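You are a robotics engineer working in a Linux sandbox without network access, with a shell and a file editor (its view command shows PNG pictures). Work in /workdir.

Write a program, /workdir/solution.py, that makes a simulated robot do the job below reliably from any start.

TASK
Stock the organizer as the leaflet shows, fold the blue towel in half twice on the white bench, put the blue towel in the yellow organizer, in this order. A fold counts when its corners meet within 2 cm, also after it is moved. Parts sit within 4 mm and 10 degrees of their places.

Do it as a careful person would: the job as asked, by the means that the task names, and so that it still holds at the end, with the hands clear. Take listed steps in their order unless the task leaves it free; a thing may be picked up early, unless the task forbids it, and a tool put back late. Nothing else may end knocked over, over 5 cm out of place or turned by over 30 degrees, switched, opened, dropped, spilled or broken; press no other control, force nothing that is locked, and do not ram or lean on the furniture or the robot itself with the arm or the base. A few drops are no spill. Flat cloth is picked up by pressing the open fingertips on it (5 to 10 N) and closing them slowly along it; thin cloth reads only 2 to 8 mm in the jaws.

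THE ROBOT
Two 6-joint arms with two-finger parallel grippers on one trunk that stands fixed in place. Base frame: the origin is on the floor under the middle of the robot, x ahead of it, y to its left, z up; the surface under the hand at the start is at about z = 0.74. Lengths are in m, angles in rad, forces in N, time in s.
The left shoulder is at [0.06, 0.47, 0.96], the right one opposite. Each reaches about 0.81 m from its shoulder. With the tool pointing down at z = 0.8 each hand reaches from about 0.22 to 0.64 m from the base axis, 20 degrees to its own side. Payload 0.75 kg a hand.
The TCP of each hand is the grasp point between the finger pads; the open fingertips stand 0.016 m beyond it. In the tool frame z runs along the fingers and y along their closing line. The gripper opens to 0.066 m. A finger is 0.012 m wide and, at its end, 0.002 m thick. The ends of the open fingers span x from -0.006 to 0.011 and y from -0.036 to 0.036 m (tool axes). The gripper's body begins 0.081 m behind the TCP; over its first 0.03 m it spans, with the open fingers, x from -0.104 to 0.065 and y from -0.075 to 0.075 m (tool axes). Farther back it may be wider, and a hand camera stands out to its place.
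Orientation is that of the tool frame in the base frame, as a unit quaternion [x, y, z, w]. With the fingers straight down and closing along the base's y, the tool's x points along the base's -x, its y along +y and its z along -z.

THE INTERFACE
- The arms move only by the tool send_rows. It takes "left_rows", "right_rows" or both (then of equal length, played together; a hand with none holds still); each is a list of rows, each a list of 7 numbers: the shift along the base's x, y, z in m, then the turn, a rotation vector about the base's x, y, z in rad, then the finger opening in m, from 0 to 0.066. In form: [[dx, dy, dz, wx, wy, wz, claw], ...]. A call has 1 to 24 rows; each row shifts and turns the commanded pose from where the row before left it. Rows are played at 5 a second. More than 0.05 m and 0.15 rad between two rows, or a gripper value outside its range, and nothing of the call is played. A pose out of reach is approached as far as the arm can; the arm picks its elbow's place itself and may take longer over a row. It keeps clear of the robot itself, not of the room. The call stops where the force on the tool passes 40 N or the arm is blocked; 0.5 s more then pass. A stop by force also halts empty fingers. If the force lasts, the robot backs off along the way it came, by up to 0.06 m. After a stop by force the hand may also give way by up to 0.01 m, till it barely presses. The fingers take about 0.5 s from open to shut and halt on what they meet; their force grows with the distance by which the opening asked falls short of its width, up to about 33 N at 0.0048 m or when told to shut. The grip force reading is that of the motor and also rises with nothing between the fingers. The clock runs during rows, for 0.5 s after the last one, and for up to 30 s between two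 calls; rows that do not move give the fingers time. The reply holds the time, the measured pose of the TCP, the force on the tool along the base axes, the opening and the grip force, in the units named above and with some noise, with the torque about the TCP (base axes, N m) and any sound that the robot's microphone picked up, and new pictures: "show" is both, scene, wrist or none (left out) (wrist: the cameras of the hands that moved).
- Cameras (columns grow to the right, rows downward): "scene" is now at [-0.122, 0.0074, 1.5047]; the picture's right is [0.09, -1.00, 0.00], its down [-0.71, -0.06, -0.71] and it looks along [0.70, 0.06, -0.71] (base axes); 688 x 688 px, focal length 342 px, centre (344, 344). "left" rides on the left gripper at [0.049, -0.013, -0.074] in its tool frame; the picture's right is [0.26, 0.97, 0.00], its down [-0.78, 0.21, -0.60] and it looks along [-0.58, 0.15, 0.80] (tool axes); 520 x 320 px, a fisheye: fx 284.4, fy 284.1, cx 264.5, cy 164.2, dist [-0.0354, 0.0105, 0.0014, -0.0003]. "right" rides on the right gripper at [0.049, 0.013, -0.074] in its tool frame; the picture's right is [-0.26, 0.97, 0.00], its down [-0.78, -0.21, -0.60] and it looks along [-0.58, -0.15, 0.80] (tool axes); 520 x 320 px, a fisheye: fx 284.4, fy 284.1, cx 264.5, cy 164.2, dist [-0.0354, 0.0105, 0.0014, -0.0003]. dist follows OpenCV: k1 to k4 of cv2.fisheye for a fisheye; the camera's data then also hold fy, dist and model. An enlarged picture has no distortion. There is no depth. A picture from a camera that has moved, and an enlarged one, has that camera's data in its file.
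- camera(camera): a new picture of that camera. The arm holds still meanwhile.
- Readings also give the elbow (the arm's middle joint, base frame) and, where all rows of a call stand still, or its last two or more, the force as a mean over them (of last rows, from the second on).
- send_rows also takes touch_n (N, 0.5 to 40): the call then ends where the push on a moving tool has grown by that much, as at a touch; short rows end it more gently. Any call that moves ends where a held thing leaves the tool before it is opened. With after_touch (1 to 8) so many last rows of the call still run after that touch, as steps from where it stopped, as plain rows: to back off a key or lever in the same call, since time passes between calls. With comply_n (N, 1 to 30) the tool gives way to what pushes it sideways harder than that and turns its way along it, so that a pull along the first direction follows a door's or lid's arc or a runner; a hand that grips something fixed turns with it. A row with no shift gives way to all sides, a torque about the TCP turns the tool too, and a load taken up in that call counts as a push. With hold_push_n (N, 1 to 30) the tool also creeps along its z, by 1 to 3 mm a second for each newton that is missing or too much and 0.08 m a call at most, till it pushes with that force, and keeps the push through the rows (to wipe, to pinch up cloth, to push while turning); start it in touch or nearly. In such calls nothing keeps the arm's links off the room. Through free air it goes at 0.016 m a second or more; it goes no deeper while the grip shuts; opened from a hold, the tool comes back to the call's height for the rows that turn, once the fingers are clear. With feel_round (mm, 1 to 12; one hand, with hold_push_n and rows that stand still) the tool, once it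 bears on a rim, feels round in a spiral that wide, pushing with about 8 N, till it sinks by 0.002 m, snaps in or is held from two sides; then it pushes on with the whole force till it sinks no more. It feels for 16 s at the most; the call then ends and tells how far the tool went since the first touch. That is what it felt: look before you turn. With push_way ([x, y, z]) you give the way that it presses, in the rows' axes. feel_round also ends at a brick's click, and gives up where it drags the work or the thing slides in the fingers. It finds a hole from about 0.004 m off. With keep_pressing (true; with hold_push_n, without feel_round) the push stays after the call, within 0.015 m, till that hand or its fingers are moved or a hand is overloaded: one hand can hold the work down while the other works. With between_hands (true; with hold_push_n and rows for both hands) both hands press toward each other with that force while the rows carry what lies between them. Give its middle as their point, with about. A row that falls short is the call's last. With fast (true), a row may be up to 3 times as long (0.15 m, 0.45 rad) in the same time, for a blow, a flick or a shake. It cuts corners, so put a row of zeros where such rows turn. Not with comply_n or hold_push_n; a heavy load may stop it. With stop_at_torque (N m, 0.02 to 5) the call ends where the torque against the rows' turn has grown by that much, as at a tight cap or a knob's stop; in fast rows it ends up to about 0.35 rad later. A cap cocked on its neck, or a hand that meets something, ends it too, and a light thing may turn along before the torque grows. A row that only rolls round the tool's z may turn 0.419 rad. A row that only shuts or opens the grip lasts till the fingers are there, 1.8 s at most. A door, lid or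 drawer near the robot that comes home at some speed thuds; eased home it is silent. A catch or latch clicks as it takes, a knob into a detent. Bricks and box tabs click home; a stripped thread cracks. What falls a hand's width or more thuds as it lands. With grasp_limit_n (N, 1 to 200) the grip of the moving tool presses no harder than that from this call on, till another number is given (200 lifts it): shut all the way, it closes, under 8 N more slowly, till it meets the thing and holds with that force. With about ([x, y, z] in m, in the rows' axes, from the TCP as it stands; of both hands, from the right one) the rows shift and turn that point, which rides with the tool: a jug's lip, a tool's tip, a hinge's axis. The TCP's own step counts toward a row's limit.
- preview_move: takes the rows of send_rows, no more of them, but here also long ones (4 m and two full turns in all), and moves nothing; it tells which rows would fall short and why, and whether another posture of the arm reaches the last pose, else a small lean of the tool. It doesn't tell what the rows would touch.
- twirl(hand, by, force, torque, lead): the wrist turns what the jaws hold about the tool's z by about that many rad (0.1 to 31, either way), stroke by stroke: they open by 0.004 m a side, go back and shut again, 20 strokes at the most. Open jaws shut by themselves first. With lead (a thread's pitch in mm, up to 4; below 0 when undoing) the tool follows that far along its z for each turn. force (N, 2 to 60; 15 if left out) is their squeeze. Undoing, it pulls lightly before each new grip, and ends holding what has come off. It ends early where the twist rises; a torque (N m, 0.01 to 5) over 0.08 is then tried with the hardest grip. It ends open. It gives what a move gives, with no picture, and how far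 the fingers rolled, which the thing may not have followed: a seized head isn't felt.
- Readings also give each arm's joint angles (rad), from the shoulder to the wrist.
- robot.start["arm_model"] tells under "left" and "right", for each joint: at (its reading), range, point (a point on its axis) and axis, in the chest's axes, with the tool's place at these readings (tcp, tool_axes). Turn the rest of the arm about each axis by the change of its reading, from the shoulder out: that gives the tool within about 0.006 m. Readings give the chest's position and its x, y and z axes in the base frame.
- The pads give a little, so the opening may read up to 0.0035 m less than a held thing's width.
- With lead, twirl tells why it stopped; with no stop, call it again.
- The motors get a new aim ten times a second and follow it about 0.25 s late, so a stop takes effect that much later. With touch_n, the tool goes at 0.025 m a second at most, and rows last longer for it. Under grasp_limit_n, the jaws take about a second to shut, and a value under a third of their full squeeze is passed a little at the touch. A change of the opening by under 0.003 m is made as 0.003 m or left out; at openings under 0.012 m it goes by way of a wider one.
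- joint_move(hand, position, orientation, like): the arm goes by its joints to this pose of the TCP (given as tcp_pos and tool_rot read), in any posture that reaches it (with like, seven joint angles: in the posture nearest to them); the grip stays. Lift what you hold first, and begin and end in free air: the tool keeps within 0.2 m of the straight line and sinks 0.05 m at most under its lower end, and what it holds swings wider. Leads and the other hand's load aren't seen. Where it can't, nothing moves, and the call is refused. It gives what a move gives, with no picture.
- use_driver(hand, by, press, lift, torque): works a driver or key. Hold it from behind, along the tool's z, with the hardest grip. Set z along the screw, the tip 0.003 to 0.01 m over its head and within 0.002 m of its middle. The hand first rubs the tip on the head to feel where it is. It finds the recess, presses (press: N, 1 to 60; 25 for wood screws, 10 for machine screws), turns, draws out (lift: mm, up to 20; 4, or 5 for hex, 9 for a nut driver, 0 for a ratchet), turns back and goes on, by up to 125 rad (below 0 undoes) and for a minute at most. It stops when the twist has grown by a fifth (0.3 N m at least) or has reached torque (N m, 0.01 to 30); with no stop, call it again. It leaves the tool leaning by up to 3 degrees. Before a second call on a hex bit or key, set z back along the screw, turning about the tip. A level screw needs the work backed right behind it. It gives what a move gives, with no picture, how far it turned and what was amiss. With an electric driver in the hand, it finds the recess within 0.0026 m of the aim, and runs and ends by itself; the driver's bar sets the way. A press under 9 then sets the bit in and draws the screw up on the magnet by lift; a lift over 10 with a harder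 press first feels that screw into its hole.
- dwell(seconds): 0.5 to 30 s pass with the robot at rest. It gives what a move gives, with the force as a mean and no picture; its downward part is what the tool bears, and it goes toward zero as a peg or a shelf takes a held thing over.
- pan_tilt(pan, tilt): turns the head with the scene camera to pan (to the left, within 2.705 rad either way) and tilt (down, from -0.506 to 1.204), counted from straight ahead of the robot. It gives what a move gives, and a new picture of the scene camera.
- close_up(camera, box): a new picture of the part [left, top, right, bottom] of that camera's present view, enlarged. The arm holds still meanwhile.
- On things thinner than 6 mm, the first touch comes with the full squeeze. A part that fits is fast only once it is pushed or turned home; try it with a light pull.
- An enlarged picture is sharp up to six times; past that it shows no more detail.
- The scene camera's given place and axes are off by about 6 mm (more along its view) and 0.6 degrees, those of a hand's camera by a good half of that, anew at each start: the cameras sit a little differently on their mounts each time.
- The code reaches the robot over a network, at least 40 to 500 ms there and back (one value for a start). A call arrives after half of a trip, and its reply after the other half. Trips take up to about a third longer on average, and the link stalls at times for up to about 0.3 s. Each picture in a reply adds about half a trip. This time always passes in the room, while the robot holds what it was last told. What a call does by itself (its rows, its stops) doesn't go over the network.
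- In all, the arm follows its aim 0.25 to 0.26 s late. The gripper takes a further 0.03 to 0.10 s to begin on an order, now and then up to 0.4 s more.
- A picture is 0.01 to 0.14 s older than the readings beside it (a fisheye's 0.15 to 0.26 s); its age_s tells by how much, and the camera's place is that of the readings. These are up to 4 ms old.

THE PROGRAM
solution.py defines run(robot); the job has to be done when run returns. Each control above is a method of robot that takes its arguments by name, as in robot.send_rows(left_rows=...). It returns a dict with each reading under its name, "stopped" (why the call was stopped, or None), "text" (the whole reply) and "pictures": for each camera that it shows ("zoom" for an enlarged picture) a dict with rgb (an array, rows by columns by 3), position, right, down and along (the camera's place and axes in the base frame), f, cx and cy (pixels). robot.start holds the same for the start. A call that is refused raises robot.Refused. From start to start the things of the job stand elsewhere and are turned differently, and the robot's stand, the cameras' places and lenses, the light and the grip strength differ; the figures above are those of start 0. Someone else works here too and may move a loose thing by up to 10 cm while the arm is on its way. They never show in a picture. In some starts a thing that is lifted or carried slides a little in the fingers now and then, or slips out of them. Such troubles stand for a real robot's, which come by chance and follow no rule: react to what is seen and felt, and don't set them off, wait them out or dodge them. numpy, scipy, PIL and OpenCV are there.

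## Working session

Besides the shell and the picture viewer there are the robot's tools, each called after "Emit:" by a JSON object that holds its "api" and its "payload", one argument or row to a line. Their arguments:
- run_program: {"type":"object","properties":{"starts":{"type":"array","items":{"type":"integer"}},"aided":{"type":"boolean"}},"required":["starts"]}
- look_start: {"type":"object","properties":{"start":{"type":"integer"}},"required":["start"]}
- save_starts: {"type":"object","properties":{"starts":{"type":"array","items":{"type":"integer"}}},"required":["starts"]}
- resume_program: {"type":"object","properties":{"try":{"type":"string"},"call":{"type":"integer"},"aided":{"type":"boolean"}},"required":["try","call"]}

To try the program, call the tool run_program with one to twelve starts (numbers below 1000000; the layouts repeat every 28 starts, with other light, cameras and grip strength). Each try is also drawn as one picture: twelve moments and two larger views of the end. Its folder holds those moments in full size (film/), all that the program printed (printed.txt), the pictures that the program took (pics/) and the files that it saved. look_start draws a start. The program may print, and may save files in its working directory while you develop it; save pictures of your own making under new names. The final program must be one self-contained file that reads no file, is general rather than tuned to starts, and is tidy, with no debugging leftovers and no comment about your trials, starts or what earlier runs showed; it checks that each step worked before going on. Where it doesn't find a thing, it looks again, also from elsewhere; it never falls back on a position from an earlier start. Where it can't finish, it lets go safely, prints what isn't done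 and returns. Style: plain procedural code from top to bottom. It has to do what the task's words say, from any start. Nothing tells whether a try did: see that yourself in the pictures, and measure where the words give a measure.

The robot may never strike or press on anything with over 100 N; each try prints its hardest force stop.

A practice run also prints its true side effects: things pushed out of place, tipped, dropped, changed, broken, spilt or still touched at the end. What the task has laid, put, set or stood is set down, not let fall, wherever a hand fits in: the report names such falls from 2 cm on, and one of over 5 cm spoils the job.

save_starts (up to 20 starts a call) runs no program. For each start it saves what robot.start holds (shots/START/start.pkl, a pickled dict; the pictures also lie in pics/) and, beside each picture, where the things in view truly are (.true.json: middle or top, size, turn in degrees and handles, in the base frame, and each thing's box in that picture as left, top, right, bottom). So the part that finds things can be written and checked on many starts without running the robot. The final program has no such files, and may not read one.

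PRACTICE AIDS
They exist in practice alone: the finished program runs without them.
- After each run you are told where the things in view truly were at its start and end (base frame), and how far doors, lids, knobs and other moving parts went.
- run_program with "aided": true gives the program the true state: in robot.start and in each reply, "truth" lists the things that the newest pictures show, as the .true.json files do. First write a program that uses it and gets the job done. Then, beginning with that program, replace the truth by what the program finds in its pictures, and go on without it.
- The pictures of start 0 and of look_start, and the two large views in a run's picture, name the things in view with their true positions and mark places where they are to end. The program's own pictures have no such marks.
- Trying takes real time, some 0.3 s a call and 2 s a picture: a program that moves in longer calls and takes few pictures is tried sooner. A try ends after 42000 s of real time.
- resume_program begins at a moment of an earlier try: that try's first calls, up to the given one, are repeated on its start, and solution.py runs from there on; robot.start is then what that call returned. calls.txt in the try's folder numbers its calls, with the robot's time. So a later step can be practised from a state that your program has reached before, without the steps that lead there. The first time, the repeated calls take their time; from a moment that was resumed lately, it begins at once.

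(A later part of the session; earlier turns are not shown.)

```bash
cd /workdir; head -c 29000 dev/p5_towel.py
```

```text
# ---------------------------------------------------------------- seeing the towel

CLOTH = BENCH + 0.002
SHORT, LONG = 0.297, 0.333
# Where the towel is, where grips on it have failed, toward which heading its corners lie while it is folded, whether it has
# yet been lifted, which ways it was dragged, and how often it was handled: in all, and since pulls and other tries last helped.
TOWEL = {'middle': np.array([0.5, 0.3]), 'missed': [], 'loose': None, 'fresh': True, 'drags': [], 'steps': 0, 'pulls': 0, 'tries': 0}


def is_blue(rgb):
    colour = cv2.GaussianBlur(rgb.astype(np.float32), (0, 0), 0.7)
    return (colour[..., 2] > 1.25 * colour[..., 0] + 4) & (colour[..., 2] > 1.05 * colour[..., 1])


def area_of(outline):
    return cross(outline, np.roll(outline, -1, 0)).sum() / 2


def centre_of(outline):
    ahead = np.roll(outline, -1, 0)
    return cross(outline, ahead) @ (outline + ahead) / (6 * area_of(outline))


def towel_outline(camera):
    """The outline of the towel on the bench, counterclockwise in steps of 2 mm."""
    grid = level_grid((0.55, 0.2), 0.68, 0.001, CLOTH)[260:-300]
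    blue = is_blue(sample(camera, grid)) & (grid[..., :2] @ TOP['inward'][1] > TOP['edges'][1])
    blue = cv2.morphologyEx(blue.astype(np.uint8), cv2.MORPH_CLOSE, np.ones((3, 3)))
    contours = cv2.findContours(blue, cv2.RETR_EXTERNAL, cv2.CHAIN_APPROX_NONE)[0]
    contour = max(contours, key=cv2.contourArea, default=None)
    if contour is None or cv2.contourArea(contour) < 4000:
        return None
    points = grid[contour[:, 0, 1], contour[:, 0, 0], :2]
    points = (np.roll(points, 1, 0) + points + np.roll(points, -1, 0)) / 3
    if area_of(points) < 0:
        points = points[::-1]
    along = np.r_[0, np.cumsum(norm(np.diff(points, axis=0)))]
    return np.column_stack([np.interp(np.arange(0, along[-1], 0.002), along, points[:, k]) for k in (0, 1)])


def outline_corners(outline):
    """The points of the outline that can be taken between the fingers, with how much each is like a true corner."""
    ahead, behind = np.roll(outline, -14, 0) - outline, np.roll(outline, 14, 0) - outline
    angles = np.arctan2(cross(ahead, behind), (ahead * behind).sum(1)) % (2 * np.pi)
    found = []
    for index in np.argsort(angles):
        if angles[index] > 2.45:
            break
        if any(norm(outline[index] - other['point']) < 0.04 for other in found):
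            continue
        straight = []
        for way in (1, -1):
            side = outline[(index + way * np.arange(2, 160)) % len(outline)]
            lengths = [n for n in range(8, 158, 6) if np.abs(cross(side[:n] - side[0], unit(side[n] - side[0]))).max() < 0.004]
            straight.append(0.002 * max(lengths, default=4))
        square = np.exp(-((angles[index] - np.pi / 2) / 0.6) ** 2)
        found.append({'point': outline[index], 'inward': unit(unit(ahead[index]) + unit(behind[index])),
                      'angle': angles[index], 'straight': straight,
                      'quality': square * (0.4 + 0.3 * sum(min(length / 0.15, 1) for length in straight))})
    return found


def edge_length(pair):
    return norm(pair['left']['point'] - pair['right']['point'])


def frame_of(pair):
    """The ways along the edge between two corners, from right to left, and away from the robot."""
    along = unit(pair['left']['point'] - pair['right']['point'])
    return along, np.array([along[1], -along[0]])


def box_of(outline):
    """The smallest box round an outline: its middle, its long and short side and the long one's heading."""
    middle, (a, b), angle = cv2.minAreaRect(outline.astype(np.float32))
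    return np.array(middle), max(a, b), min(a, b), np.radians(angle) + np.pi / 2 * (b > a)


def fit_sides(outline):
    """Where the outline's four sides meet, counterclockwise from near right, how much of each corner is missing, and how crooked the sides are."""
    middle, _, _, angle = box_of(outline)
    turn = rot_z(wrap(4 * angle) / 4)[:2, :2]
    local = (outline - middle) @ turn
    room, lines, crooked = np.abs(local).max(0) - np.abs(local), [], 0
    for axis, sign in ((0, -1), (1, -1), (0, 1), (1, 1)):
        points = local[(sign * local[:, axis] > 0) & (room[:, axis] < 0.06) & (room[:, 1 - axis] > 0.035)]
        if len(points) < 20:
            return None, np.full(4, np.inf), np.inf
        slope, offset = np.polyfit(points[:, 1 - axis], points[:, axis], 1)
        crooked = max(crooked, np.abs(points[:, axis] - slope * points[:, 1 - axis] - offset).max())
        lines.append(np.r_[np.roll([1, -slope], axis), -offset])
    meets = np.cross(lines, np.roll(lines, -1, 0))
    corners = middle + meets[:, :2] / meets[:, 2:] @ turn.T
    return corners, cKDTree(outline).query(corners)[0], crooked


def side_lengths(corners):
    """The lengths of the near, right, far and left side."""
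    return norm(corners - np.roll(corners, 1, 0))


def look_at_towel(robot):
    """The towel's outline in the scene camera's view."""
    stand_aside(robot)
    middle = at(TOWEL['middle'], CLOTH)
    for half in (0.25, 0.36, 0.6, 0.3):
        camera = scene_zoom(robot, middle, half)
        outline = towel_outline(camera)
        if outline is not None:
            middle = at(centre_of(outline), CLOTH)
            pixels = project(camera, np.column_stack([outline, np.full(len(outline), CLOTH)]))
            if pixels.min() > 4 and (pixels.max(0) < np.subtract(camera['rgb'].shape[1::-1], 5)).all():
                TOWEL['middle'] = middle[:2]
                TOWEL['camera'] = camera  #dev
                learn_offset(outline)  #dev
                return outline
    raise GiveUp('the towel is not to be seen')


def corner_in(camera, corner, within=0.025):
    """Where a camera shows this corner, or None."""
    grid = level_grid(corner['point'], within + 0.007, 0.0005, CLOTH)
    blue = cv2.morphologyEx(is_blue(sample(camera, grid)).astype(np.uint8), cv2.MORPH_OPEN, np.ones((3, 3)))
    shifts = grid[blue > 0, :2] - corner['point']
    if len(shifts) < 200:
        return None
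    depth = shifts @ corner['inward'] + 0.3 * np.abs(cross(shifts, corner['inward']))
    shift = shifts[depth < depth.min() + 0.001].mean(0)
    return corner['point'] + shift if norm(shift) < within else None


def edge_in(camera, point, front, level=CLOTH):
    """How far beyond a point a camera shows the towel's edge that faces this heading. Or None."""
    steps = np.stack(np.meshgrid(np.arange(0.025, -0.025, -0.0005), np.arange(-0.025, 0.025, 0.001)), -1)
    blue = is_blue(sample(camera, on_organizer(steps, level, np.r_[point, front])))
    rows = blue.any(1) & ~blue[:, 0]
    return np.percentile(steps[0, np.argmax(blue[rows], 1), 0], 70) if rows.sum() > 15 else None


def stack_spread(camera, corner, inward, level):
    """How far apart a camera shows the layers at a corner of the folded towel, along its two sides:
    from the steps in the outline, and from the dark lines that edges draw on the layers under them."""
    steps = np.stack(np.meshgrid(*[np.arange(-0.03, 0.07, 0.0005)] * 2, indexing='ij'), -1)
    patch = sample(camera, on_organizer(steps, level, np.r_[corner, inward - np.pi / 4]))
    blue = cv2.morphologyEx(is_blue(patch).astype(np.uint8), cv2.MORPH_CLOSE, np.ones((5, 5)))
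    if blue.mean() < 0.1:
        return np.full(2, np.inf)
    rim = max(cv2.findContours(blue, cv2.RETR_EXTERNAL, cv2.CHAIN_APPROX_NONE)[0], key=cv2.contourArea)[:, 0, ::-1].astype(float)
    rim = sum(np.roll(rim if area_of(rim) > 0 else rim[::-1], shift, 0) for shift in (-1, 0, 1)) / 3
    ahead, behind = unit(np.roll(rim, -7, 0) - rim), unit(np.roll(rim, 7, 0) - rim)
    found = rim[(cross(ahead, behind) > 0) & ((ahead * behind).sum(1) > -0.77) & (rim.max(1) < 190)]
    if not len(found):
        return np.full(2, np.inf)
    grey, inmost = cv2.GaussianBlur(patch.sum(2).astype(np.float32), (0, 0), 0.8), found.max(0)
    for axis, shape in enumerate(((1, 9), (9, 1))):
        dark = cv2.blur(cv2.morphologyEx(grey, cv2.MORPH_BLACKHAT, np.ones(shape)) / grey.clip(1), shape)
        dark = np.moveaxis((dark > 0.08) & (blue > 0), axis, 0)[min(int(found[:, axis].max()) + 16, 190):][:50]
        inmost[1 - axis] = max(inmost[1 - axis], np.median((dark * np.arange(len(blue))).max(1)))
    return 0.0005 * (inmost - found.min(0))


def spread_at(robot, corners, k, level=CLOTH):
    """How far apart the layers lie at one of the four corners, along the side that follows it and the one before it."""
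    inward = bearing(unit(corners[[(k + 1) % 4, k - 1]] - corners[k]).sum(0))
    camera = scene_zoom(robot, at(corners[k] + 0.028 * heading(inward), level), 0.075)
    dump(camera, 'stack'); log('   stack', k, stack_spread(camera, corners[k], inward, level).round(3))
    return stack_spread(camera, corners[k], inward, level)


# ---------------------------------------------------------------- handling cloth

BODY_RIMS = np.array([np.add(middle, np.multiply(half, (x, y, 1))) for middle, half in BODY for x in (-1, 1)
                      for y in np.linspace(-1, 1, int(half[1] / 0.012) + 1)])


def leaning(hand, point, axes, toward, angles, tip=None):
    """The poses with the fingertips at a point that lean further by these angles toward a heading, and which of them are possible."""
    axes = rot_z(toward) @ rot_y(-angles) @ rot_z(-toward) @ axes
    positions = point - np.einsum('nij,nj->ni', axes, low_tip(axes) if tip is None else tip + 0 * axes[:, 0])
    fine = reaches(hand, positions, axes) & reaches(hand, positions - 0.008 * UP, axes)
    return positions, axes, fine & (sunk(TOP['heights'], BODY_RIMS, positions, axes) < -0.006)


def reaching(hand, point, yaw, lean=0, pitch=0, toward=None, most=1.2, tip=None):
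    """The pose with the fingertips at a point that leans so much, or more or less toward a heading as the reach asks for. Or None."""
    toward = bearing(point - SHOULDER[hand]) if toward is None else toward
    more = np.arange(-max(lean, 0), most, 0.02)
    positions, axes, fine = leaning(hand, point, rot_y(pitch) @ tool(yaw, lean), toward, more, tip)
    best = np.argmin(np.abs(more) + 25 * strain(hand, positions, axes) + 10 * ~fine)
    return (positions[best], axes[best]) if fine.any() else None


def level_tips(hand, point, yaw, lean=0, most=0.8):
    """As reaching, with both fingertips at the same height."""
    outward = heading(yaw) @ (point - SHOULDER[hand])[:2] > 0
    return reaching(hand, point, yaw, lean, 0, yaw if outward else yaw + np.pi, most - lean if outward else min(most, 0.5))


def effort(hand, pose):
    return np.arccos(min(-pose[1][2, 2], 1)) + 15 * strain(hand, *pose)


def rolled(pose, yaw, angle):
    """The pose turned about its fingertips so that the finger to the left of the heading yaw stands higher."""
    axes = rot(angle * at(heading(yaw), 0)) @ pose[1]
    return pose[0] + (pose[1] - axes) @ low_tip(axes), axes


def tips(hand):
    return point_of(hand, ARM[hand]['tip'])


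def holds_cloth(hand):
    return 'tip' in ARM[hand] and ARM[hand]['width'] > 0.0008


def follow_on(robot, paths, **options):
    """Follows the paths to their ends, also where the joints' friction is read as a force and stops the call."""
    count, done = max(map(len, paths.values())), 0
    paths = {hand: [tcp(hand)] + path + path[-1:] * (count - len(path)) for hand, path in paths.items()}
    for _ in range(3):
        reply = follow(robot, {hand: path[done + 1:] for hand, path in paths.items()}, **options)
        if not reply['stopped']:
            break
        done = min(np.argmin(sum(norm([pose[0] for pose in path] - tcp(hand)[0]) for hand, path in paths.items())), count - 1)
    return reply


def hover(robot, grips, show='wrist'):
    """Brings each hand's open fingertips over the pose of its grip. Returns the hands' cameras."""
    paths = {}
    for hand, grip in grips.items():
        (position, axes), path = grip['pose'], [tcp(hand)]
        if norm((path[0][0] - position)[:2]) > 0.05:
            path += line(hand, path[-1], (at(position, 0.89) - 0.03 * axes[:, 2] * [1, 1, 0], axes), 0.048)
        paths[hand] = path[1:] + line(hand, path[-1], (position + 0.035 * UP, axes), 0.048)
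        ARM[hand]['grip'] = grip['opening']
    if not show:
        return follow_on(robot, paths)
    pictures = follow_on(robot, {hand: path + path[-1:] * 3 for hand, path in paths.items()}, show=show)['pictures']
    return {hand: hand_camera(pictures[hand], hand, ARM[hand]['read'], ARM[hand]['error']) if hand in pictures
            else hand_view(robot, hand) for hand in grips}


def press_down(robot, grips, within=None):
    """Sets the fingertips down from just over their poses, making up for where the joints' friction leaves them."""
    poses = {hand: grip['pose'] for hand, grip in grips.items()}
    follow(robot, {hand: line(hand, tcp(hand), (position + (0.005 if within else 0.01) * UP, axes), 0.02) for hand, (position, axes) in poses.items()})
    for hand, (position, axes) in poses.items() if within else ():
        log('    over', mm(tcp(hand)[0] - position))
        aim(robot, hand, low_tip(axes), position + axes @ low_tip(axes), within)
        log('    aimed', mm(tcp(hand)[0] + tcp(hand)[1] @ low_tip(axes) - position - axes @ low_tip(axes)))
    depths = {hand: np.interp(norm(tcp(hand)[0] - SHOULDER[hand]), [0.35, 0.55], [0.004, 0.007]) for hand in grips}
    if within:
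        follow(robot, {hand: [(at(tcp(hand)[0], position[2] - depths[hand] / 2), tcp(hand)[1])] for hand, (position, _) in poses.items()})
    else:
        follow(robot, {hand: line(hand, tcp(hand), (position - at(0.5 * (tcp(hand)[0] - position), depths[hand]), axes), 0.007)
                       for hand, (position, axes) in poses.items()})
    for hand, grip in grips.items():
        ARM[hand].update(tip=low_tip(grip['pose'][1]), yaw=grip['yaw'], lean=grip.get('lean', 0), pitch=0, inner=grip.get('inner', 0))
    log('    down', *[(mm(tips(hand) - p - a @ low_tip(a)), mm(turn_between(a, tcp(hand)[1]))) for hand, (p, a) in poses.items()])


def bear_down(robot, grips, push):
    """Builds up the push under the fingertips and makes up for how the soft arms bend under it, so that both fingers bear alike."""
    for turns, ahead in enumerate((push, 0, 0, 0, 0)):
        commands, slants = {}, []
        for hand, grip in grips.items():
            (position, axes), outward = tcp(hand), at(unit((tcp(hand)[0] - SHOULDER[hand])[:2]), 0)
            slants.append(axes[2, 1] - grip['pose'][1][2, 1])
            turn = 0.002 * ahead * np.cross(UP, outward) + 1.3 * slants[-1] * np.cross(UP, axes[:, 1])
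            commands[hand] = [(-0.0008 * share * ahead * outward, rot(share * turn) @ DOWN) for share in (0, 0.3, 0.6, 1, 1)]
        log('    bear', *[(mm(tips(hand) - grip['pose'][0] - grip['pose'][1] @ ARM[hand]['tip']), mm(slant), int(ARM[hand]['force'][2])) for slant, (hand, grip) in zip(slants, grips.items())])
        if turns > 1 and np.abs(slants).max() < 0.004:
            break
        send(robot, commands, {hand: [ARM[hand]['grip']] * 4 for hand in grips}, hold_push_n=push, push_way=[0, 0, -1])


def rub(robot, goals, push, step=0.007):
    """Moves each hand's fingers slowly to an opening while their tips press and drift by a shift."""
    start = {hand: ARM[hand]['grip'] for hand in goals}
    shares = np.linspace(0, 1, int(max(abs(opening - start[hand]) for hand, (opening, _) in goals.items()) / step) + 2)
    for _ in range(3):
        shares = np.r_[shares[0], shares[0], shares, 1]
        reply = send(robot, {hand: [(share * at(drift, 0), DOWN) for share in shares] for hand, (_, drift) in goals.items()},
                     {hand: start[hand] + (opening - start[hand]) * shares[1:] for hand, (opening, _) in goals.items()},
                     hold_push_n=push, push_way=[0, 0, -1])
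        if not reply['stopped']:
            break
        done = min((ARM[hand]['width'] - start[hand]) / (opening - start[hand]) for hand, (opening, _) in goals.items())
        shares = np.unique(np.r_[shares[shares > done], 1])
    for hand, (opening, _) in goals.items():
        ARM[hand]['slack'][1], ARM[hand]['grip'] = 1, opening
    log('    rubbed', *[(mm(tips(hand)), ARM[hand]['width']) for hand in goals])


def raise_tips(robot, hands, height):
    follow_on(robot, {hand: line(hand, tcp(hand), (tcp(hand)[0] + (BENCH + height - tips(hand)[2]) * UP, tcp(hand)[1]), 0.012)
                      for hand in hands})


def leave_cloth(robot, hands):
    """Raises the hands, which open wide once they are off the cloth."""
    level = max(tips(hand)[2] for hand in hands) - BENCH
    if min(ARM[hand]['grip'] for hand in hands) < 0.045:
        raise_tips(robot, hands, level + 0.012)
        send(robot, {hand: [ARM[hand]['read']] * 2 for hand in hands}, {hand: [0.05] for hand in hands})
    raise_tips(robot, hands, level + 0.05)
    for hand in hands:
        del ARM[hand]['tip']


def let_go(robot, hands, opening=0.03):
    send(robot, {hand: [ARM[hand]['read']] * 3 for hand in hands}, {hand: [0.012, opening] for hand in hands})
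    leave_cloth(robot, hands)


def close_on_cloth(robot, grips, push=7, step=0.007):
    """Presses the open fingertips down and closes them slowly. Tells whether all of them hold cloth, and else lets go."""
    press_down(robot, grips)
    rub(robot, {hand: (0, grip['drift']) for hand, grip in grips.items()}, push, step)
    raise_tips(robot, grips, 0.014)
    log('    closed', *[(hand, ARM[hand]['width'], nearest_true(tips(hand))) for hand in grips])
    if all(map(holds_cloth, grips)):
        return True
    let_go(robot, list(grips))
    return False


def gather(robot, grips, push):
    """Pinches up a ridge midway between each hand's fingertips. Shut in one go, they take a lower layer too."""
    press_down(robot, grips, 0.001)
    bear_down(robot, grips, push)
    for _ in range(3):
        t0 = TRUTH['time']  #dev
        reply = send(robot, {hand: [ARM[hand]['read']] * 2 for hand in grips}, {hand: [0] for hand in grips})
        log('    shut %.1f' % (TRUTH['time'] - t0), *[(mm(tips(hand) - grip['pose'][0] - grip['pose'][1] @ ARM[hand]['tip']), ARM[hand]['width'], int(ARM[hand]['force'][2])) for hand, grip in grips.items()])
        if not reply['stopped']:
            break
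    for hand in grips:
        ARM[hand]['slack'][1], ARM[hand]['grip'] = 1, 0
    raise_tips(robot, grips, 0.008)


def gather_twofold(robot, grips):
    """Pinches up both layers, first at the open side. If the fingers close too far there, the lower layer has slipped out,
    and they take the ridge anew. Tells whether the hands have both layers."""
    def lacking():
        return [hand for hand in ARM if not holds_cloth(hand) or (hand == 'left' and ARM[hand]['width'] < 0.0027)]

    for _ in range(5):
        for hand in lacking()[:1]:
            if holds_cloth(hand):
                position, axes = grips[hand]['pose']
                grips[hand]['pose'] = at(tcp(hand)[0], position[2]), axes
            if 'tip' in ARM[hand]:
                hold_still(robot, hand, [0.012, 0.024 if holds_cloth(hand) else grips[hand]['opening']])
            gather(robot, {hand: grips[hand]}, 17 if hand == 'left' else 19)
            log('   seed', hand, gathers(), [ARM[hand]['width'] for hand in ARM])
            peek(robot, 'seed', ['left', 'right'], at_=tips('left') - [0, 0.06, 0], half=0.2)  #dev
    return not lacking()


def clear_of_other(hand, pose):
    return all(hands_gap(pose, tcp(other)) > 0.015 for other in ARM if other != hand and holds_cloth(other))


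def grip_yaw(hand, corner, turn, across=False):
    """The yaw for taking a corner that is then turned by so much, closing along its middle line or across it. Or None."""
    point, options = at(corner['point'] + (0.024 if across else 0.008) * corner['inward'], CLOTH), []
    outward = bearing(point - SHOULDER[hand])
    for skew in (0, 0.25, -0.25) + (0.5, -0.5) * across:
        for half in (0, np.pi):
            yaw = outward + wrap(bearing(corner['inward']) + np.pi / 2 * (not across) + skew + half - outward)
            pose = level_tips(hand, point, yaw, most=0.8 if across else 0.5)
            twist = max(abs(yaw - outward), abs(yaw + turn - outward))
            if pose is not None and twist < 2.6 and clear_of_other(hand, pose):
                options.append((effort(hand, pose) + abs(skew) + 0.1 * twist, yaw))
    return min(options, default=(0, None))[1]


def can_take(hand, corner, turn):
    free = room_at(corner['point']) > 0.01 and organizer_gap(corner['point']) > 0.035
    return ((free or beyond_tray(corner['point'] + 0.03 * corner['inward']) < -0.025)
            and any(grip_yaw(hand, corner, turn, across) is not None for across in (False, True)))


def nip(robot, hand, corner, turn):
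    """Takes a corner by its tip, with one finger on the cloth and the other pressed on the bench just outside it."""
    corner, yaw = dict(corner), grip_yaw(hand, corner, turn)
    if yaw is None:
        return False
    side = np.sign(heading(yaw + np.pi / 2) @ corner['inward'])
    for bite in (0.026, 0.03):
        middle = bite * corner['inward'] - (bite + 0.01) / 2 * side * heading(yaw + np.pi / 2)
        pose = level_tips(hand, at(corner['point'] + middle, CLOTH), yaw, most=0.56)
        grip = {'pose': pose, 'yaw': yaw, 'opening': bite + 0.01, 'drift': (0, 0)}
        seen = None if pose is None else corner_in(hover(robot, {hand: grip})[hand], corner)
        if seen is None:
            log('   nip: not seen', hand, pose is None)
            break
        log('   nip', hand, 'seen', mm(seen - corner['point']), 'effort %.2f' % effort(hand, pose), nearest_true(at(seen, CLOTH)))
        grip['pose'] = rolled((pose[0] + at(seen - corner['point'], 0), pose[1]), yaw, 0.05 * side)
        grip['inner'] = side
        if close_on_cloth(robot, {hand: grip}, step=0.013):
            return True
        corner['point'] = seen
    return False


def pinch(robot, hand, corner, turn, inset=0.026, opening=OPEN):
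    """Takes a corner with a finger on either side of it."""
    yaw = grip_yaw(hand, corner, turn, across=True)
    pose = None if yaw is None else level_tips(hand, at(corner['point'] + inset * corner['inward'], CLOTH), yaw)
    if pose is None:
        return False
    log('   pinch', hand, 'effort %.2f' % effort(hand, pose), nearest_true(at(corner['point'], CLOTH)))
    grip = {'pose': pose, 'yaw': yaw, 'opening': opening, 'drift': (0, 0)}
    seen = corner_in(hover(robot, {hand: grip})[hand], corner)
    if seen is not None:
        grip['pose'] = pose[0] + at(seen - corner['point'], 0), pose[1]
    return close_on_cloth(robot, {hand: grip}, step=0.01)


def take_corner(robot, hand, corner, turn):
    if nip(robot, hand, corner, turn) or pinch(robot, hand, corner, turn) or pinch(robot, hand, corner, turn, 0.036):
        return True
    TOWEL['missed'].append(corner['point'])
    return False


def take_top_corner(robot, hand, corner, turn):
    """Takes only the uppermost layer at a corner, if it can."""
    return pinch(robot, hand, corner, turn, 0.03, 0.04) or take_corner(robot, hand, corner, turn)


def cloth_path(hand, points):
    """The poses that bring the holding fingertips to these points (x, y, z, yaw, lean, pitch), as far as they reach."""
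    path = [tcp(hand)]
    for point in np.array(points):
        outward = bearing(point[:3] - SHOULDER[hand])
        pose = reaching(hand, point[:3], np.clip(point[3], outward - 2.6, outward + 2.6), *point[4:], tip=ARM[hand]['tip'])
        if pose is None: log('    OUT OF REACH', hand, point)  #dev
        path.append(pose or path[-1])
    return path[1:]


def lead_cloth(robot, ways, step=0.03):
    """Leads the held cloth through each hand's points (x, y, z, yaw and maybe lean and pitch). Tells whether all of them still hold it."""
    starts = {hand: [*tips(hand), ARM[hand]['yaw'], ARM[hand]['lean'], ARM[hand]['pitch']] for hand in ways}
    ways = {hand: np.array([starts[hand]] + [[*point, *starts[hand][len(point):]] for point in way]) for hand, way in ways.items()}
    lengths = np.max([norm(np.diff(way, axis=0) * [1, 1, 1, 0.2, 0.2, 0.2]) for way in ways.values()], axis=0)
    along = np.r_[0, np.cumsum(lengths + 1e-6)]
    shares, paths = np.linspace(0, along[-1], int(along[-1] / step) + 2)[1:], {}
    for hand, way in ways.items():
        paths[hand] = cloth_path(hand, np.column_stack([np.interp(shares, along, column) for column in way.T]))
        ARM[hand]['yaw'], ARM[hand]['lean'], ARM[hand]['pitch'] = way[-1, 3:]
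    follow_on(robot, paths)
    return all(map(holds_cloth, ways))


def smooth_out(robot, hands):
    """Sets the held corners down where they are and lets go, stroking those that are held by their tips outward."""
    for _ in range(2):
        if max(abs(tips(hand)[2] - CLOTH - 0.004) for hand in hands) > 0.003:
            lead_cloth(robot, {hand: [[*tips(hand)[:2], CLOTH + 0.004, ARM[hand]['yaw']]] for hand in hands}, 0.012)
    send(robot, {hand: [ARM[hand]['read']] * 2 for hand in hands}, {hand: [0.012 if ARM[hand]['inner'] else 0.05] for hand in hands})
    ends = {hand: tips(hand)[:2] - 0.019 * ARM[hand]['inner'] * heading(ARM[hand]['yaw'] + np.pi / 2) for hand in hands if ARM[hand]['inner']}
    if ends:
        lead_cloth(robot, {hand: [[*end, CLOTH + z, ARM[hand]['yaw']] for z in (0.003, -0.003)] for hand, end in ends.items()}, 0.007)
    leave_cloth(robot, hands)


def shove(robot, point, end, turn, level=CLOTH):
    """Presses the open fingertips on the towel and slides and turns it with them. Tells whether a hand reaches."""
    shares = np.linspace(0, 1, int(max(norm(end - point) / 0.02, abs(turn) / 0.1)) + 2)

    def path(hand, yaw, shares):
        return [level_tips(hand, at(point + share * (end - point), level), yaw + share * turn) for share in shares]

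    options = []
    for hand in ARM:
        for yaw in bearing((point + end) / 2 - SHOULDER[hand][:2]) - turn / 2 + np.linspace(-1.2, 1.2, 9):
            poses = path(hand, yaw, np.linspace(0, 1, 7))
            if all(pose is not None for pose in poses):
                options.append((max(effort(hand, pose) for pose in poses), hand, yaw))
    if not options:
        return False
    _, hand, yaw = min(options)
    poses = [pose for pose in path(hand, yaw, shares) if pose is not None]
    grips = {hand: {'pose': (poses[0][0] + 0.002 * UP, poses[0][1]), 'yaw': yaw, 'opening': OPEN}}
    hover(robot, grips)
    press_down(robot, grips)
    lower = min(tips(hand)[2] - level - 0.002, 0.01) * UP
    follow(robot, {hand: [(position + lower, axes) for position, axes in poses[:1] + poses]}, hold_push_n=14, push_way=[0, 0, -1])
    log('   shoved', hand, mm(tcp(hand)[0] - poses[-1][0]), mm(turn_between(poses[-1][1], tcp(hand)[1])), ARM[hand]['force'])
    leave_cloth(robot, [hand])
    TOWEL['middle'] = end
    return True


def hands_gap(left, right):
    points = gripper_points(0.03)[::3]
    return cKDTree(left[0] + points @ left[1].T).query(right[0] + points @ right[1].T)[0].min()


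def wheel(robot, middle, axis, half, place, turn):
    """Presses a hand on each end of the towel, so far from its middle along the heading axis,
    and slides and turns it with both, keeping it taut. Tells whether they reach."""
    def path(hand, yaw, count):
        return [reaching(hand, at(middle + share * (place - middle) + SIDE[hand] * (half + min(0.03 * share, 0.007)) * heading(axis + share * turn),
                                  CLOTH), yaw + share * turn, most=0.9) for share in np.linspace(0, 1, count)]

    options = {hand: [(yaw, path(hand, yaw, 6)) for yaw in axis + np.arange(-4, 4) * np.pi / 4] for hand in ARM}
    options = {hand: [(yaw, poses) for yaw, poses in found if None not in poses and abs(yaw_of(hand, poses[-1]) - yaw_of(hand, poses[0]) - turn) < 1]
               for hand, found in options.items()}
    choices = [(min(min(map(hands_gap, left, right)), 0.06) - 0.01 * max(effort('left', pose) for pose in left)
                - 0.01 * max(effort('right', pose) for pose in right) - 0.002 * (abs(yaw_of('left', left[0])) + abs(yaw_of('right', right[0]) - 1)), a, b)
               for a, left in options['left'] for b, right in options['right'] if min(map(hands_gap, left, right)) > 0.025]
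    if not choices:
        return False
    yaws = dict(zip(ARM, max(choices)[1:]))
    paths = {hand: path(hand, yaw, int(max(norm(place - middle) / 0.02, abs(turn) / 0.1)) + 4) for hand, yaw in yaws.items()}
    log('   wheel', max(choices), axis, turn)
    grips = {hand: {'pose': (poses[0][0] + 0.002 * UP, poses[0][1]), 'yaw': yaws[hand], 'opening': 0} for hand, poses in paths.items()}
    hover(robot, grips, None)
    press_down(robot, grips)
    follow(robot, {hand: [(position + min(tips(hand)[2] - CLOTH - 0.002, 0.01) * UP, axes) for position, axes in poses[:1] * 2 + poses]
                   for hand, poses in paths.items()}, hold_push_n=8, push_way=[0, 0, -1])
    log('   wheeled', *[(mm(tcp(hand)[0] - paths[hand][-1][0]), ARM[hand]['force']) for hand in 
```

```bash
cd /workdir; tail -c +28900 dev/p5_towel.py
```

```text
-1])
    log('   wheeled', *[(mm(tcp(hand)[0] - paths[hand][-1][0]), ARM[hand]['force']) for hand in ARM])
    leave_cloth(robot, list(ARM))
    TOWEL['middle'] = place
    return True


# ---------------------------------------------------------------- pulling the towel open

def room_at(points):
    """How far points are inside the free part of the bench."""
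    return np.min([bench_margin(points), organizer_gap(points), leaflet_gap(points)], axis=0)


def worth_trying(outline):
    """The outline's corners other than the ends of a fold, those counting less where a grip has failed."""
    return [dict(corner, quality=corner['quality'] * 0.2 ** sum(norm(corner['point'] - point) < 0.03 for point in TOWEL['missed']))
            for corner in outline_corners(outline) if TOWEL['loose'] is None or corner['inward'] @ heading(TOWEL['loose']) < -0.4]


def within_reach(hand, points):
    return (0.2 < norm(points - SHOULDER[hand][:2])) & (norm(points - SHOULDER[hand][:2]) < 0.655)


def trail(body, way, lengths):
    """A flat thing is dragged by a point, its middle lying at body from there. Returns its turn and its travel."""
    arm = 1.2 * norm(body)
    before = wrap(bearing(-body) - way)
    after = 2 * np.arctan(np.tan(before / 2) * np.exp(-lengths / arm))
    return after - before, lengths + arm * np.log(np.cos(before / 2) ** 2 / np.cos(after / 2) ** 2)


def possible_drags(hand, hull, centre, corner):
    """For each drag by this corner that the room allows: its end, the towel's turn and the towel's travel."""
    point, lengths, drags = corner['point'], np.arange(0.04, 0.5, 0.025), []
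    least = min(room_at(hull).min() - 0.02, 0.0)
    for way in bearing(point - centre) + np.radians(np.arange(-90, 91, 10)):
        turns, travels = trail(centre - point, way, lengths)
        ends = point + lengths[:, None] * heading(way)
        hulls = ends[:, None] + (hull - point) @ np.swapaxes(rot_z(turns), 1, 2)[:, :2, :2]
        fine = (room_at(hulls).min(1) > least) & (room_at(ends) > 0.035) & within_reach(hand, ends) & (organizer_gap(ends) > 0.055)
        for k in range(np.argmin(np.r_[fine, False])):
            drags.append({'hand': hand, 'corner': corner, 'end': ends[k], 'turn': turns[k], 'travel': travels[k],
                          'way': way, 'hull': hulls[k], 'body': centre - point})
    return drags


def carried(drag, points):
    return drag['end'] + (points - drag['corner']['point']) @ rot_z(drag['turn'])[:2, :2].T


def plan_drag(outline):
    """The drag that pulls out the most cloth or brings a corner to the right hand, also counting the next one. Or None."""
    hull = cv2.approxPolyDP(cv2.convexHull(outline.astype(np.float32)), 0.006, True)[:, 0].astype(float)
    centre, corners = centre_of(outline), worth_trying(outline)
    for corner in corners:
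        out = unit(corner['point'] - centre)
        corner['short'] = max(np.hypot(SHORT, LONG) - np.ptp(hull @ out), 0)
        corner['fresh'] = 1 / (1 + 3 * sum(weight * max(out @ way, 0) ** 4 for way, weight in TOWEL['drags']))

    def gain(drag):
        corner, right = drag['corner'], SHOULDER['right'][:2]
        spread = min(drag['travel'], 1.6 * corner['short'] + 0.02, 0.28)
        handed = ramp(norm(drag['end'] - right), 0.68, 0.6) - ramp(norm(corner['point'] - right), 0.68, 0.6)
        return corner['quality'] * corner['fresh'] * (spread + 0.25 * max(handed, 0)) * (1 - 0.25 * abs(drag['turn']))

    best = (0, None)
    for corner in corners:
        hand = next((hand for hand in ARM if can_take(hand, corner, 0)), None)
        drags = sorted(possible_drags(hand, hull, centre, corner) if hand else [], key=lambda drag: -gain(drag))
        for drag in drags[:6] + drags[6::12]:
            later = [0]
            for other in corners:
                moved = dict(other, point=carried(drag, other['point']))
                if other is not corner and other['quality'] > 0.25 and within_reach('left', moved['point']) and room_at(moved['point']) > 0.01:
                    later += map(gain, possible_drags('left', drag['hull'], carried(drag, centre), moved))
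            score = gain(drag) + 0.3 * max(later) + 0.1 * min(room_at(drag['hull']).min(), 0)
            if score > best[0]:
                best = (score, drag)
    return best[1]


def drag_towel(robot, drag):
    """Drags the towel low over the bench by a corner, which pulls out what is tucked under."""
    hand, corner = drag['hand'], drag['corner']
    if not take_corner(robot, hand, corner, drag['turn']):
        return
    start, way = tips(hand)[:2], []
    length = norm(drag['end'] - start)
    for gone in np.linspace(0, length, 8)[1:]:
        way.append([*(start + gone * unit(drag['end'] - start)), CLOTH + min(0.014, 0.004 + 0.2 * (length - gone)),
                    ARM[hand]['yaw'] + trail(drag['body'], drag['way'], gone)[0]])
    lead_cloth(robot, {hand: way})
    smooth_out(robot, [hand])
    TOWEL.update(middle=carried(drag, corner['point'] + drag['body']), missed=[],
                 drags=[(rot_z(drag['turn'])[:2, :2] @ way, 0.6 * weight) for way, weight in TOWEL['drags'] + [(-unit(drag['body']), 1.6)]])


# ---------------------------------------------------------------- spreading the towel

def turn_for(pair):
    return wrap(np.pi / 2 - bearing(pair['left']['point'] - pair['right']['point']))


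def best_pair(outline):
    """The two corners, one for each hand, that most likely are the ends of one edge. Returns that likelihood too."""
    corners, best = worth_trying(outline), (0, None)
    for pair in ({'right': right, 'left': left} for right in corners for left in corners if left is not right):
        edge, turn = bearing(pair['left']['point'] - pair['right']['point']), turn_for(pair)
        angles = np.array([wrap(edge - bearing(pair['right']['inward'])), wrap(bearing(pair['left']['inward']) - edge - np.pi)])
        square = np.exp(-np.sum(((angles * np.sign(angles.sum()) - np.pi / 4) / 0.55) ** 2))
        score = (np.sqrt(pair['left']['quality'] * pair['right']['quality']) * (0.25 + 0.75 * square) * (1 - 0.1 * abs(turn))
                 * np.interp(edge_length(pair), [0.18, 0.27, 0.305, 0.32, 0.34, 0.36], [0, 1, 1, 0.8, 0.8, 0])
                 * np.prod([ramp(norm(pair[hand]['point'] - SHOULDER[hand][:2]), 0.95, 0.58) for hand in ARM]))
        if score > best[0] and abs(turn) < 1.9 and all(can_take(hand, pair[hand], turn) for hand in ARM):
            best = (score, pair)
    return best


def corner_again(robot, corner):
    """The corner as it lies now that the towel may have been shifted."""
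    outline = towel_outline(scene_zoom(robot, at(corner['point'], CLOTH), 0.25))
    alike = [other for other in (outline_corners(outline) if outline is not None else [])
             if other['inward'] @ corner['inward'] > 0.7 and norm(other['point'] - corner['point']) < 0.07]
    return min(alike, key=lambda other: norm(other['point'] - corner['point']), default=corner)


def take_anywhere(robot, outline, take):
    """Takes the towel with one hand, by its best corner if one can be reached."""
    corners = sorted(worth_trying(outline), key=lambda corner: -corner['quality'])
    for hand in ARM:
        for corner in corners:
            if corner['quality'] > 0.1 and can_take(hand, corner, 0):
                return take(robot, hand, corner, 0)
    inside = outline[::10] + 0.03 * unit(centre_of(outline) - outline[::10])
    for hand in ARM:
        for point in inside[np.argsort(-room_at(inside))]:
            yaw = bearing(point - SHOULDER[hand][:2])
            pose = level_tips(hand, at(point, CLOTH + 0.003), yaw)
            if (pose is not None and (room_at(point) > 0.02 or beyond_tray(point) < -0.04)
                    and all(norm(point - missed) > 0.03 for missed in TOWEL['missed'])):
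                grips = {hand: {'pose': pose, 'yaw': yaw, 'opening': OPEN, 'drift': (0, 0)}}
                hover(robot, grips)
                TOWEL['missed'].append(point)
                return close_on_cloth(robot, grips, step=0.013)
    if not TOWEL['missed']:
        raise GiveUp('the towel lies out of reach')
    TOWEL['missed'].clear()


def take_end(robot, hand, way):
    """Takes the corner of the towel that lies farthest along a way, while the other hand holds on.
    Returns where the towel ends, or None if that is too near the other hand."""
    def turn(corner):
        return turn_for({hand: corner, other: held})

    other, outline = 'left' if hand == 'right' else 'right', look_at_towel(robot)
    end, held = outline[np.argmax(outline @ way)], {'point': tips(other)[:2]}
    snap('end', [(end + 0.05 * way, end)])
    if (end - held['point']) @ way < 0.125:
        return None
    corners = [corner for corner in outline_corners(outline) if (end - corner['point']) @ way < 0.04 and can_take(hand, corner, turn(corner))]
    if corners:
        best = max(corners, key=lambda corner: corner['point'] @ way + 0.04 * corner['quality'])
        take_corner(robot, hand, best, turn(best))
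    return end


def fold_corner():
    """Where the towel's near right corner is to lie for folding."""
    x = max(TOP['edges'][0] + 0.04, 0.3)
    return np.array([x, max(organizer_corners()[:, 1].max() + 0.04, np.interp(x, [0.3, 0.4], [0.01, -0.04]))])


def hang_out(robot, hand, x, y):
    """Lifts the towel by one hand till it hangs free over a place, which leaves a true corner lowest,
    and lays that end out toward the other hand. Tells whether the hand still holds it."""
    start, yaw = tips(hand), ARM[hand]['yaw']
    end = -0.5 * SIDE[hand] + np.clip(yaw + 0.5 * SIDE[hand], -1.2, 1.2)
    ARM[hand].update(lean=0, pitch=0)
    stand_aside(robot)
    lead_cloth(robot, {hand: [[*start[:2], max(start[2], BENCH + 0.12), yaw], [x, max(start[1], y - 0.1), BENCH + 0.35, end],
                              [x, y, BENCH + 0.46, end]]}, 0.04)
    note(robot.dwell(seconds=1))
    TOWEL['middle'] = np.array([x + 0.05, y + 0.1 * SIDE[hand]])
    return lead_cloth(robot, {hand: [[x, y + SIDE[hand] * out, BENCH + z, end] for out, z in ((0.045, 0.39), (0.17, 0.24), (0.2, 0.2))]})


def span():
    return norm(tips('left') - tips('right'))


def lead_edge(robot, stations, width, y, step=0.03):
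    """Carries the edge held by both hands through stations (x, z over the bench), square to the robot, so wide and about y."""
    edge = tips('left') - tips('right')
    start = np.r_[(tips('left') + tips('right')) / 2, norm(edge[:2]), wrap(bearing(edge) - np.pi / 2)]
    goals = np.array([[x, y, BENCH + z, width, 0] for x, z in stations])
    states = np.vstack([np.linspace(start, goals[0], 7)[1:], goals[1:]])
    return lead_cloth(robot, {hand: [[*(state[:2] + SIDE[hand] * state[3] / 2 * heading(state[4] + np.pi / 2)), state[2],
                                      ARM[hand]['yaw'] + state[4] - start[4]] for state in states] for hand in ARM}, step)


def hang_taut(robot, widest):
    """Lifts the towel by both hands and parts them till it holds them back. Tells whether they still hold it."""
    def part(step):
        before = span()
        lead_cloth(robot, {'left': [[*(tips('left') + [0, step, 0]), ARM['left']['yaw']]]}, 0.008)
        log('     part', mm(span()), mm(span() - before))
        return span() - before

    (near, right), width, gains = fold_corner(), np.clip(span() - 0.01, 0.2, 0.29), [0.015]
    level = max(BENCH + 0.08, *(tips(hand)[2] for hand in ARM))
    if (lead_cloth(robot, {hand: [[*tips(hand)[:2], level, ARM[hand]['yaw']]] for hand in ARM})
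            and lead_edge(robot, [(near, 0.33)], width, right + 0.012 + width / 2, 0.04)):
        while span() < widest and np.mean(gains[-2:]) > 0.0122:
            gains.append(part(0.015))
        part(-0.006)
    log('   taut', mm(span()), [ARM[hand]['width'] for hand in ARM], *[nearest_true(tips(hand)) for hand in ARM])
    return all(map(holds_cloth, ARM))


def near_edge(y):
    return (TOP['edges'][0] - TOP['inward'][0, 1] * y) / TOP['inward'][0, 0]


def lay_over_edge(robot, hang, width, y, beyond, pitch=0):
    """Lowers the end of what hangs so long from the hands in front of the bench, if there is a gap, and draws it onto the bench
    till the hands are so far beyond its edge. So it comes to lie smooth, with nothing tucked under. With the left fingers
    pitched back, the layers between them bend less and stay even. Tells whether both hands still hold it."""
    edge = max(near_edge(y), 0.25)
    x, rest = (max(edge - 0.055, 0.215), hang - 0.06) if near_edge(y) > 0.228 else (0.24, hang + 0.01)
    end = min(edge + beyond, 0.045 + np.sqrt(0.73 ** 2 - (y - width / 2 + 0.47) ** 2))
    lead_edge(robot, [(x + 0.04, max(hang + 0.005, rest)), (x - 0.005, max(hang + 0.005, rest))], width, y)
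    if pitch:
        lead_cloth(robot, {'left': [[*tips('left'), ARM['left']['yaw'], ARM['left']['lean'], pitch]]})
    note(robot.dwell(seconds=0.6))
    lead_edge(robot, [(x, rest)], width, y, 0.02)
    TOWEL['middle'] = np.array([end - hang / 2, y])
    return lead_edge(robot, [(edge + 0.25 * rest, 0.82 * rest), (min(edge + 0.68 * rest, end - 0.06), 0.45 * rest + 0.01),
                             (min(edge + rest, end - 0.04), 0.035), (end - 0.025, 0.016), (end, 0.01)], width, y, 0.025)


def lay_corners(robot, hands):
    """Lets go of the far corners of the towel."""
    for hand in hands:
        ARM[hand]['inner'] = abs(ARM[hand]['inner']) * np.sign(heading(ARM[hand]['yaw'] + np.pi / 2) @ [-1, -SIDE[hand]])
    smooth_out(robot, hands)


def holders(robot):
    """The hands that hold the towel. One that has lost it opens and rises."""
    for hand in ARM:
        if 'tip' in ARM[hand] and not holds_cloth(hand):
            let_go(robot, [hand])
    return list(filter(holds_cloth, ARM))


def lies_crosswise(robot):
    """Whether the towel's edge toward the robot is a long one."""
    outline = look_at_towel(robot)
    across = outline[np.abs(outline[:, 0] - outline[:, 0].min() - 0.09) < 0.002, 1]
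    snap('laid %.0f' % (1e3 * np.ptp(across) if len(across) else 0))
    return len(across) > 1 and np.ptp(across) > 0.32


def spread_towel(robot):
    """Goes from any hold on the towel to the two corners of a short edge, and lays it out with them far from the robot.
    Held by one point, its lowest corner is the opposite one. Laid out by these two or by a long edge, the corner
    that comes nearest on the right shares a short edge with that in the right hand."""
    opposite, shift = False, np.zeros(2)
    for _ in range(7):
        hands = holders(robot)
        if hands:
            TOWEL.update(loose=None, missed=[], drags=[], fresh=False)
        if len(hands) == 1:
            other, opposite = 'right' if hands == ['left'] else 'left', True
            place = fold_corner() + [0.06, 0.08 + 0.04 * SIDE[other]]
            end = take_end(robot, other, heading(SIDE[other] * np.pi / 2)) if hang_out(robot, hands[0], *(place + shift)) else None
            if end is None:
                break
            shift = np.clip(shift + place - end, -0.08, 0.04) * (not holds_cloth(other))
        elif hands and hang_taut(robot, 0.38 if opposite else 0.312):
            width, opposite = span(), False
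            diagonal = width > 0.328
            hang, beyond = (0.25, 0.29) if diagonal else (LONG - 0.01, LONG + 0.012)
            if lay_over_edge(robot, hang, width, fold_corner()[1] + 0.012 + width / 2, beyond):
                if not diagonal and not lies_crosswise(robot):
                    return lay_corners(robot, list(ARM))
                lay_corners(robot, ['left'])
                take_end(robot, 'left', heading(-2.75))
    hands = holders(robot)
    if hands:
        lead_cloth(robot, {hand: [[*(fold_corner() + [0.16, 0.2 + 0.14 * SIDE[hand]]), BENCH + 0.02, ARM[hand]['yaw']]] for hand in hands})
        smooth_out(robot, hands)


def pull_clear(robot, outline):
    """Draws a towel that hangs over the bench's near edge or lies against the organizer into the free. Tells whether it did."""
    middle, aside = centre_of(outline), 0.05 * (organizer_gap(outline).min() < 0.025)
    ahead = min(room_at(outline[outline[:, 0] > middle[0]] + [0.07, aside]).min() + 0.06, 0.07)
    way = np.array([ahead * (ahead > 0.02 and np.sum(outline[:, 0] < TOP['edges'][0] + 0.012) > 12), aside])
    return way.any() and any(shove(robot, place, place + way, 0) for place in (middle + 0.08 * unit(way), middle))
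```

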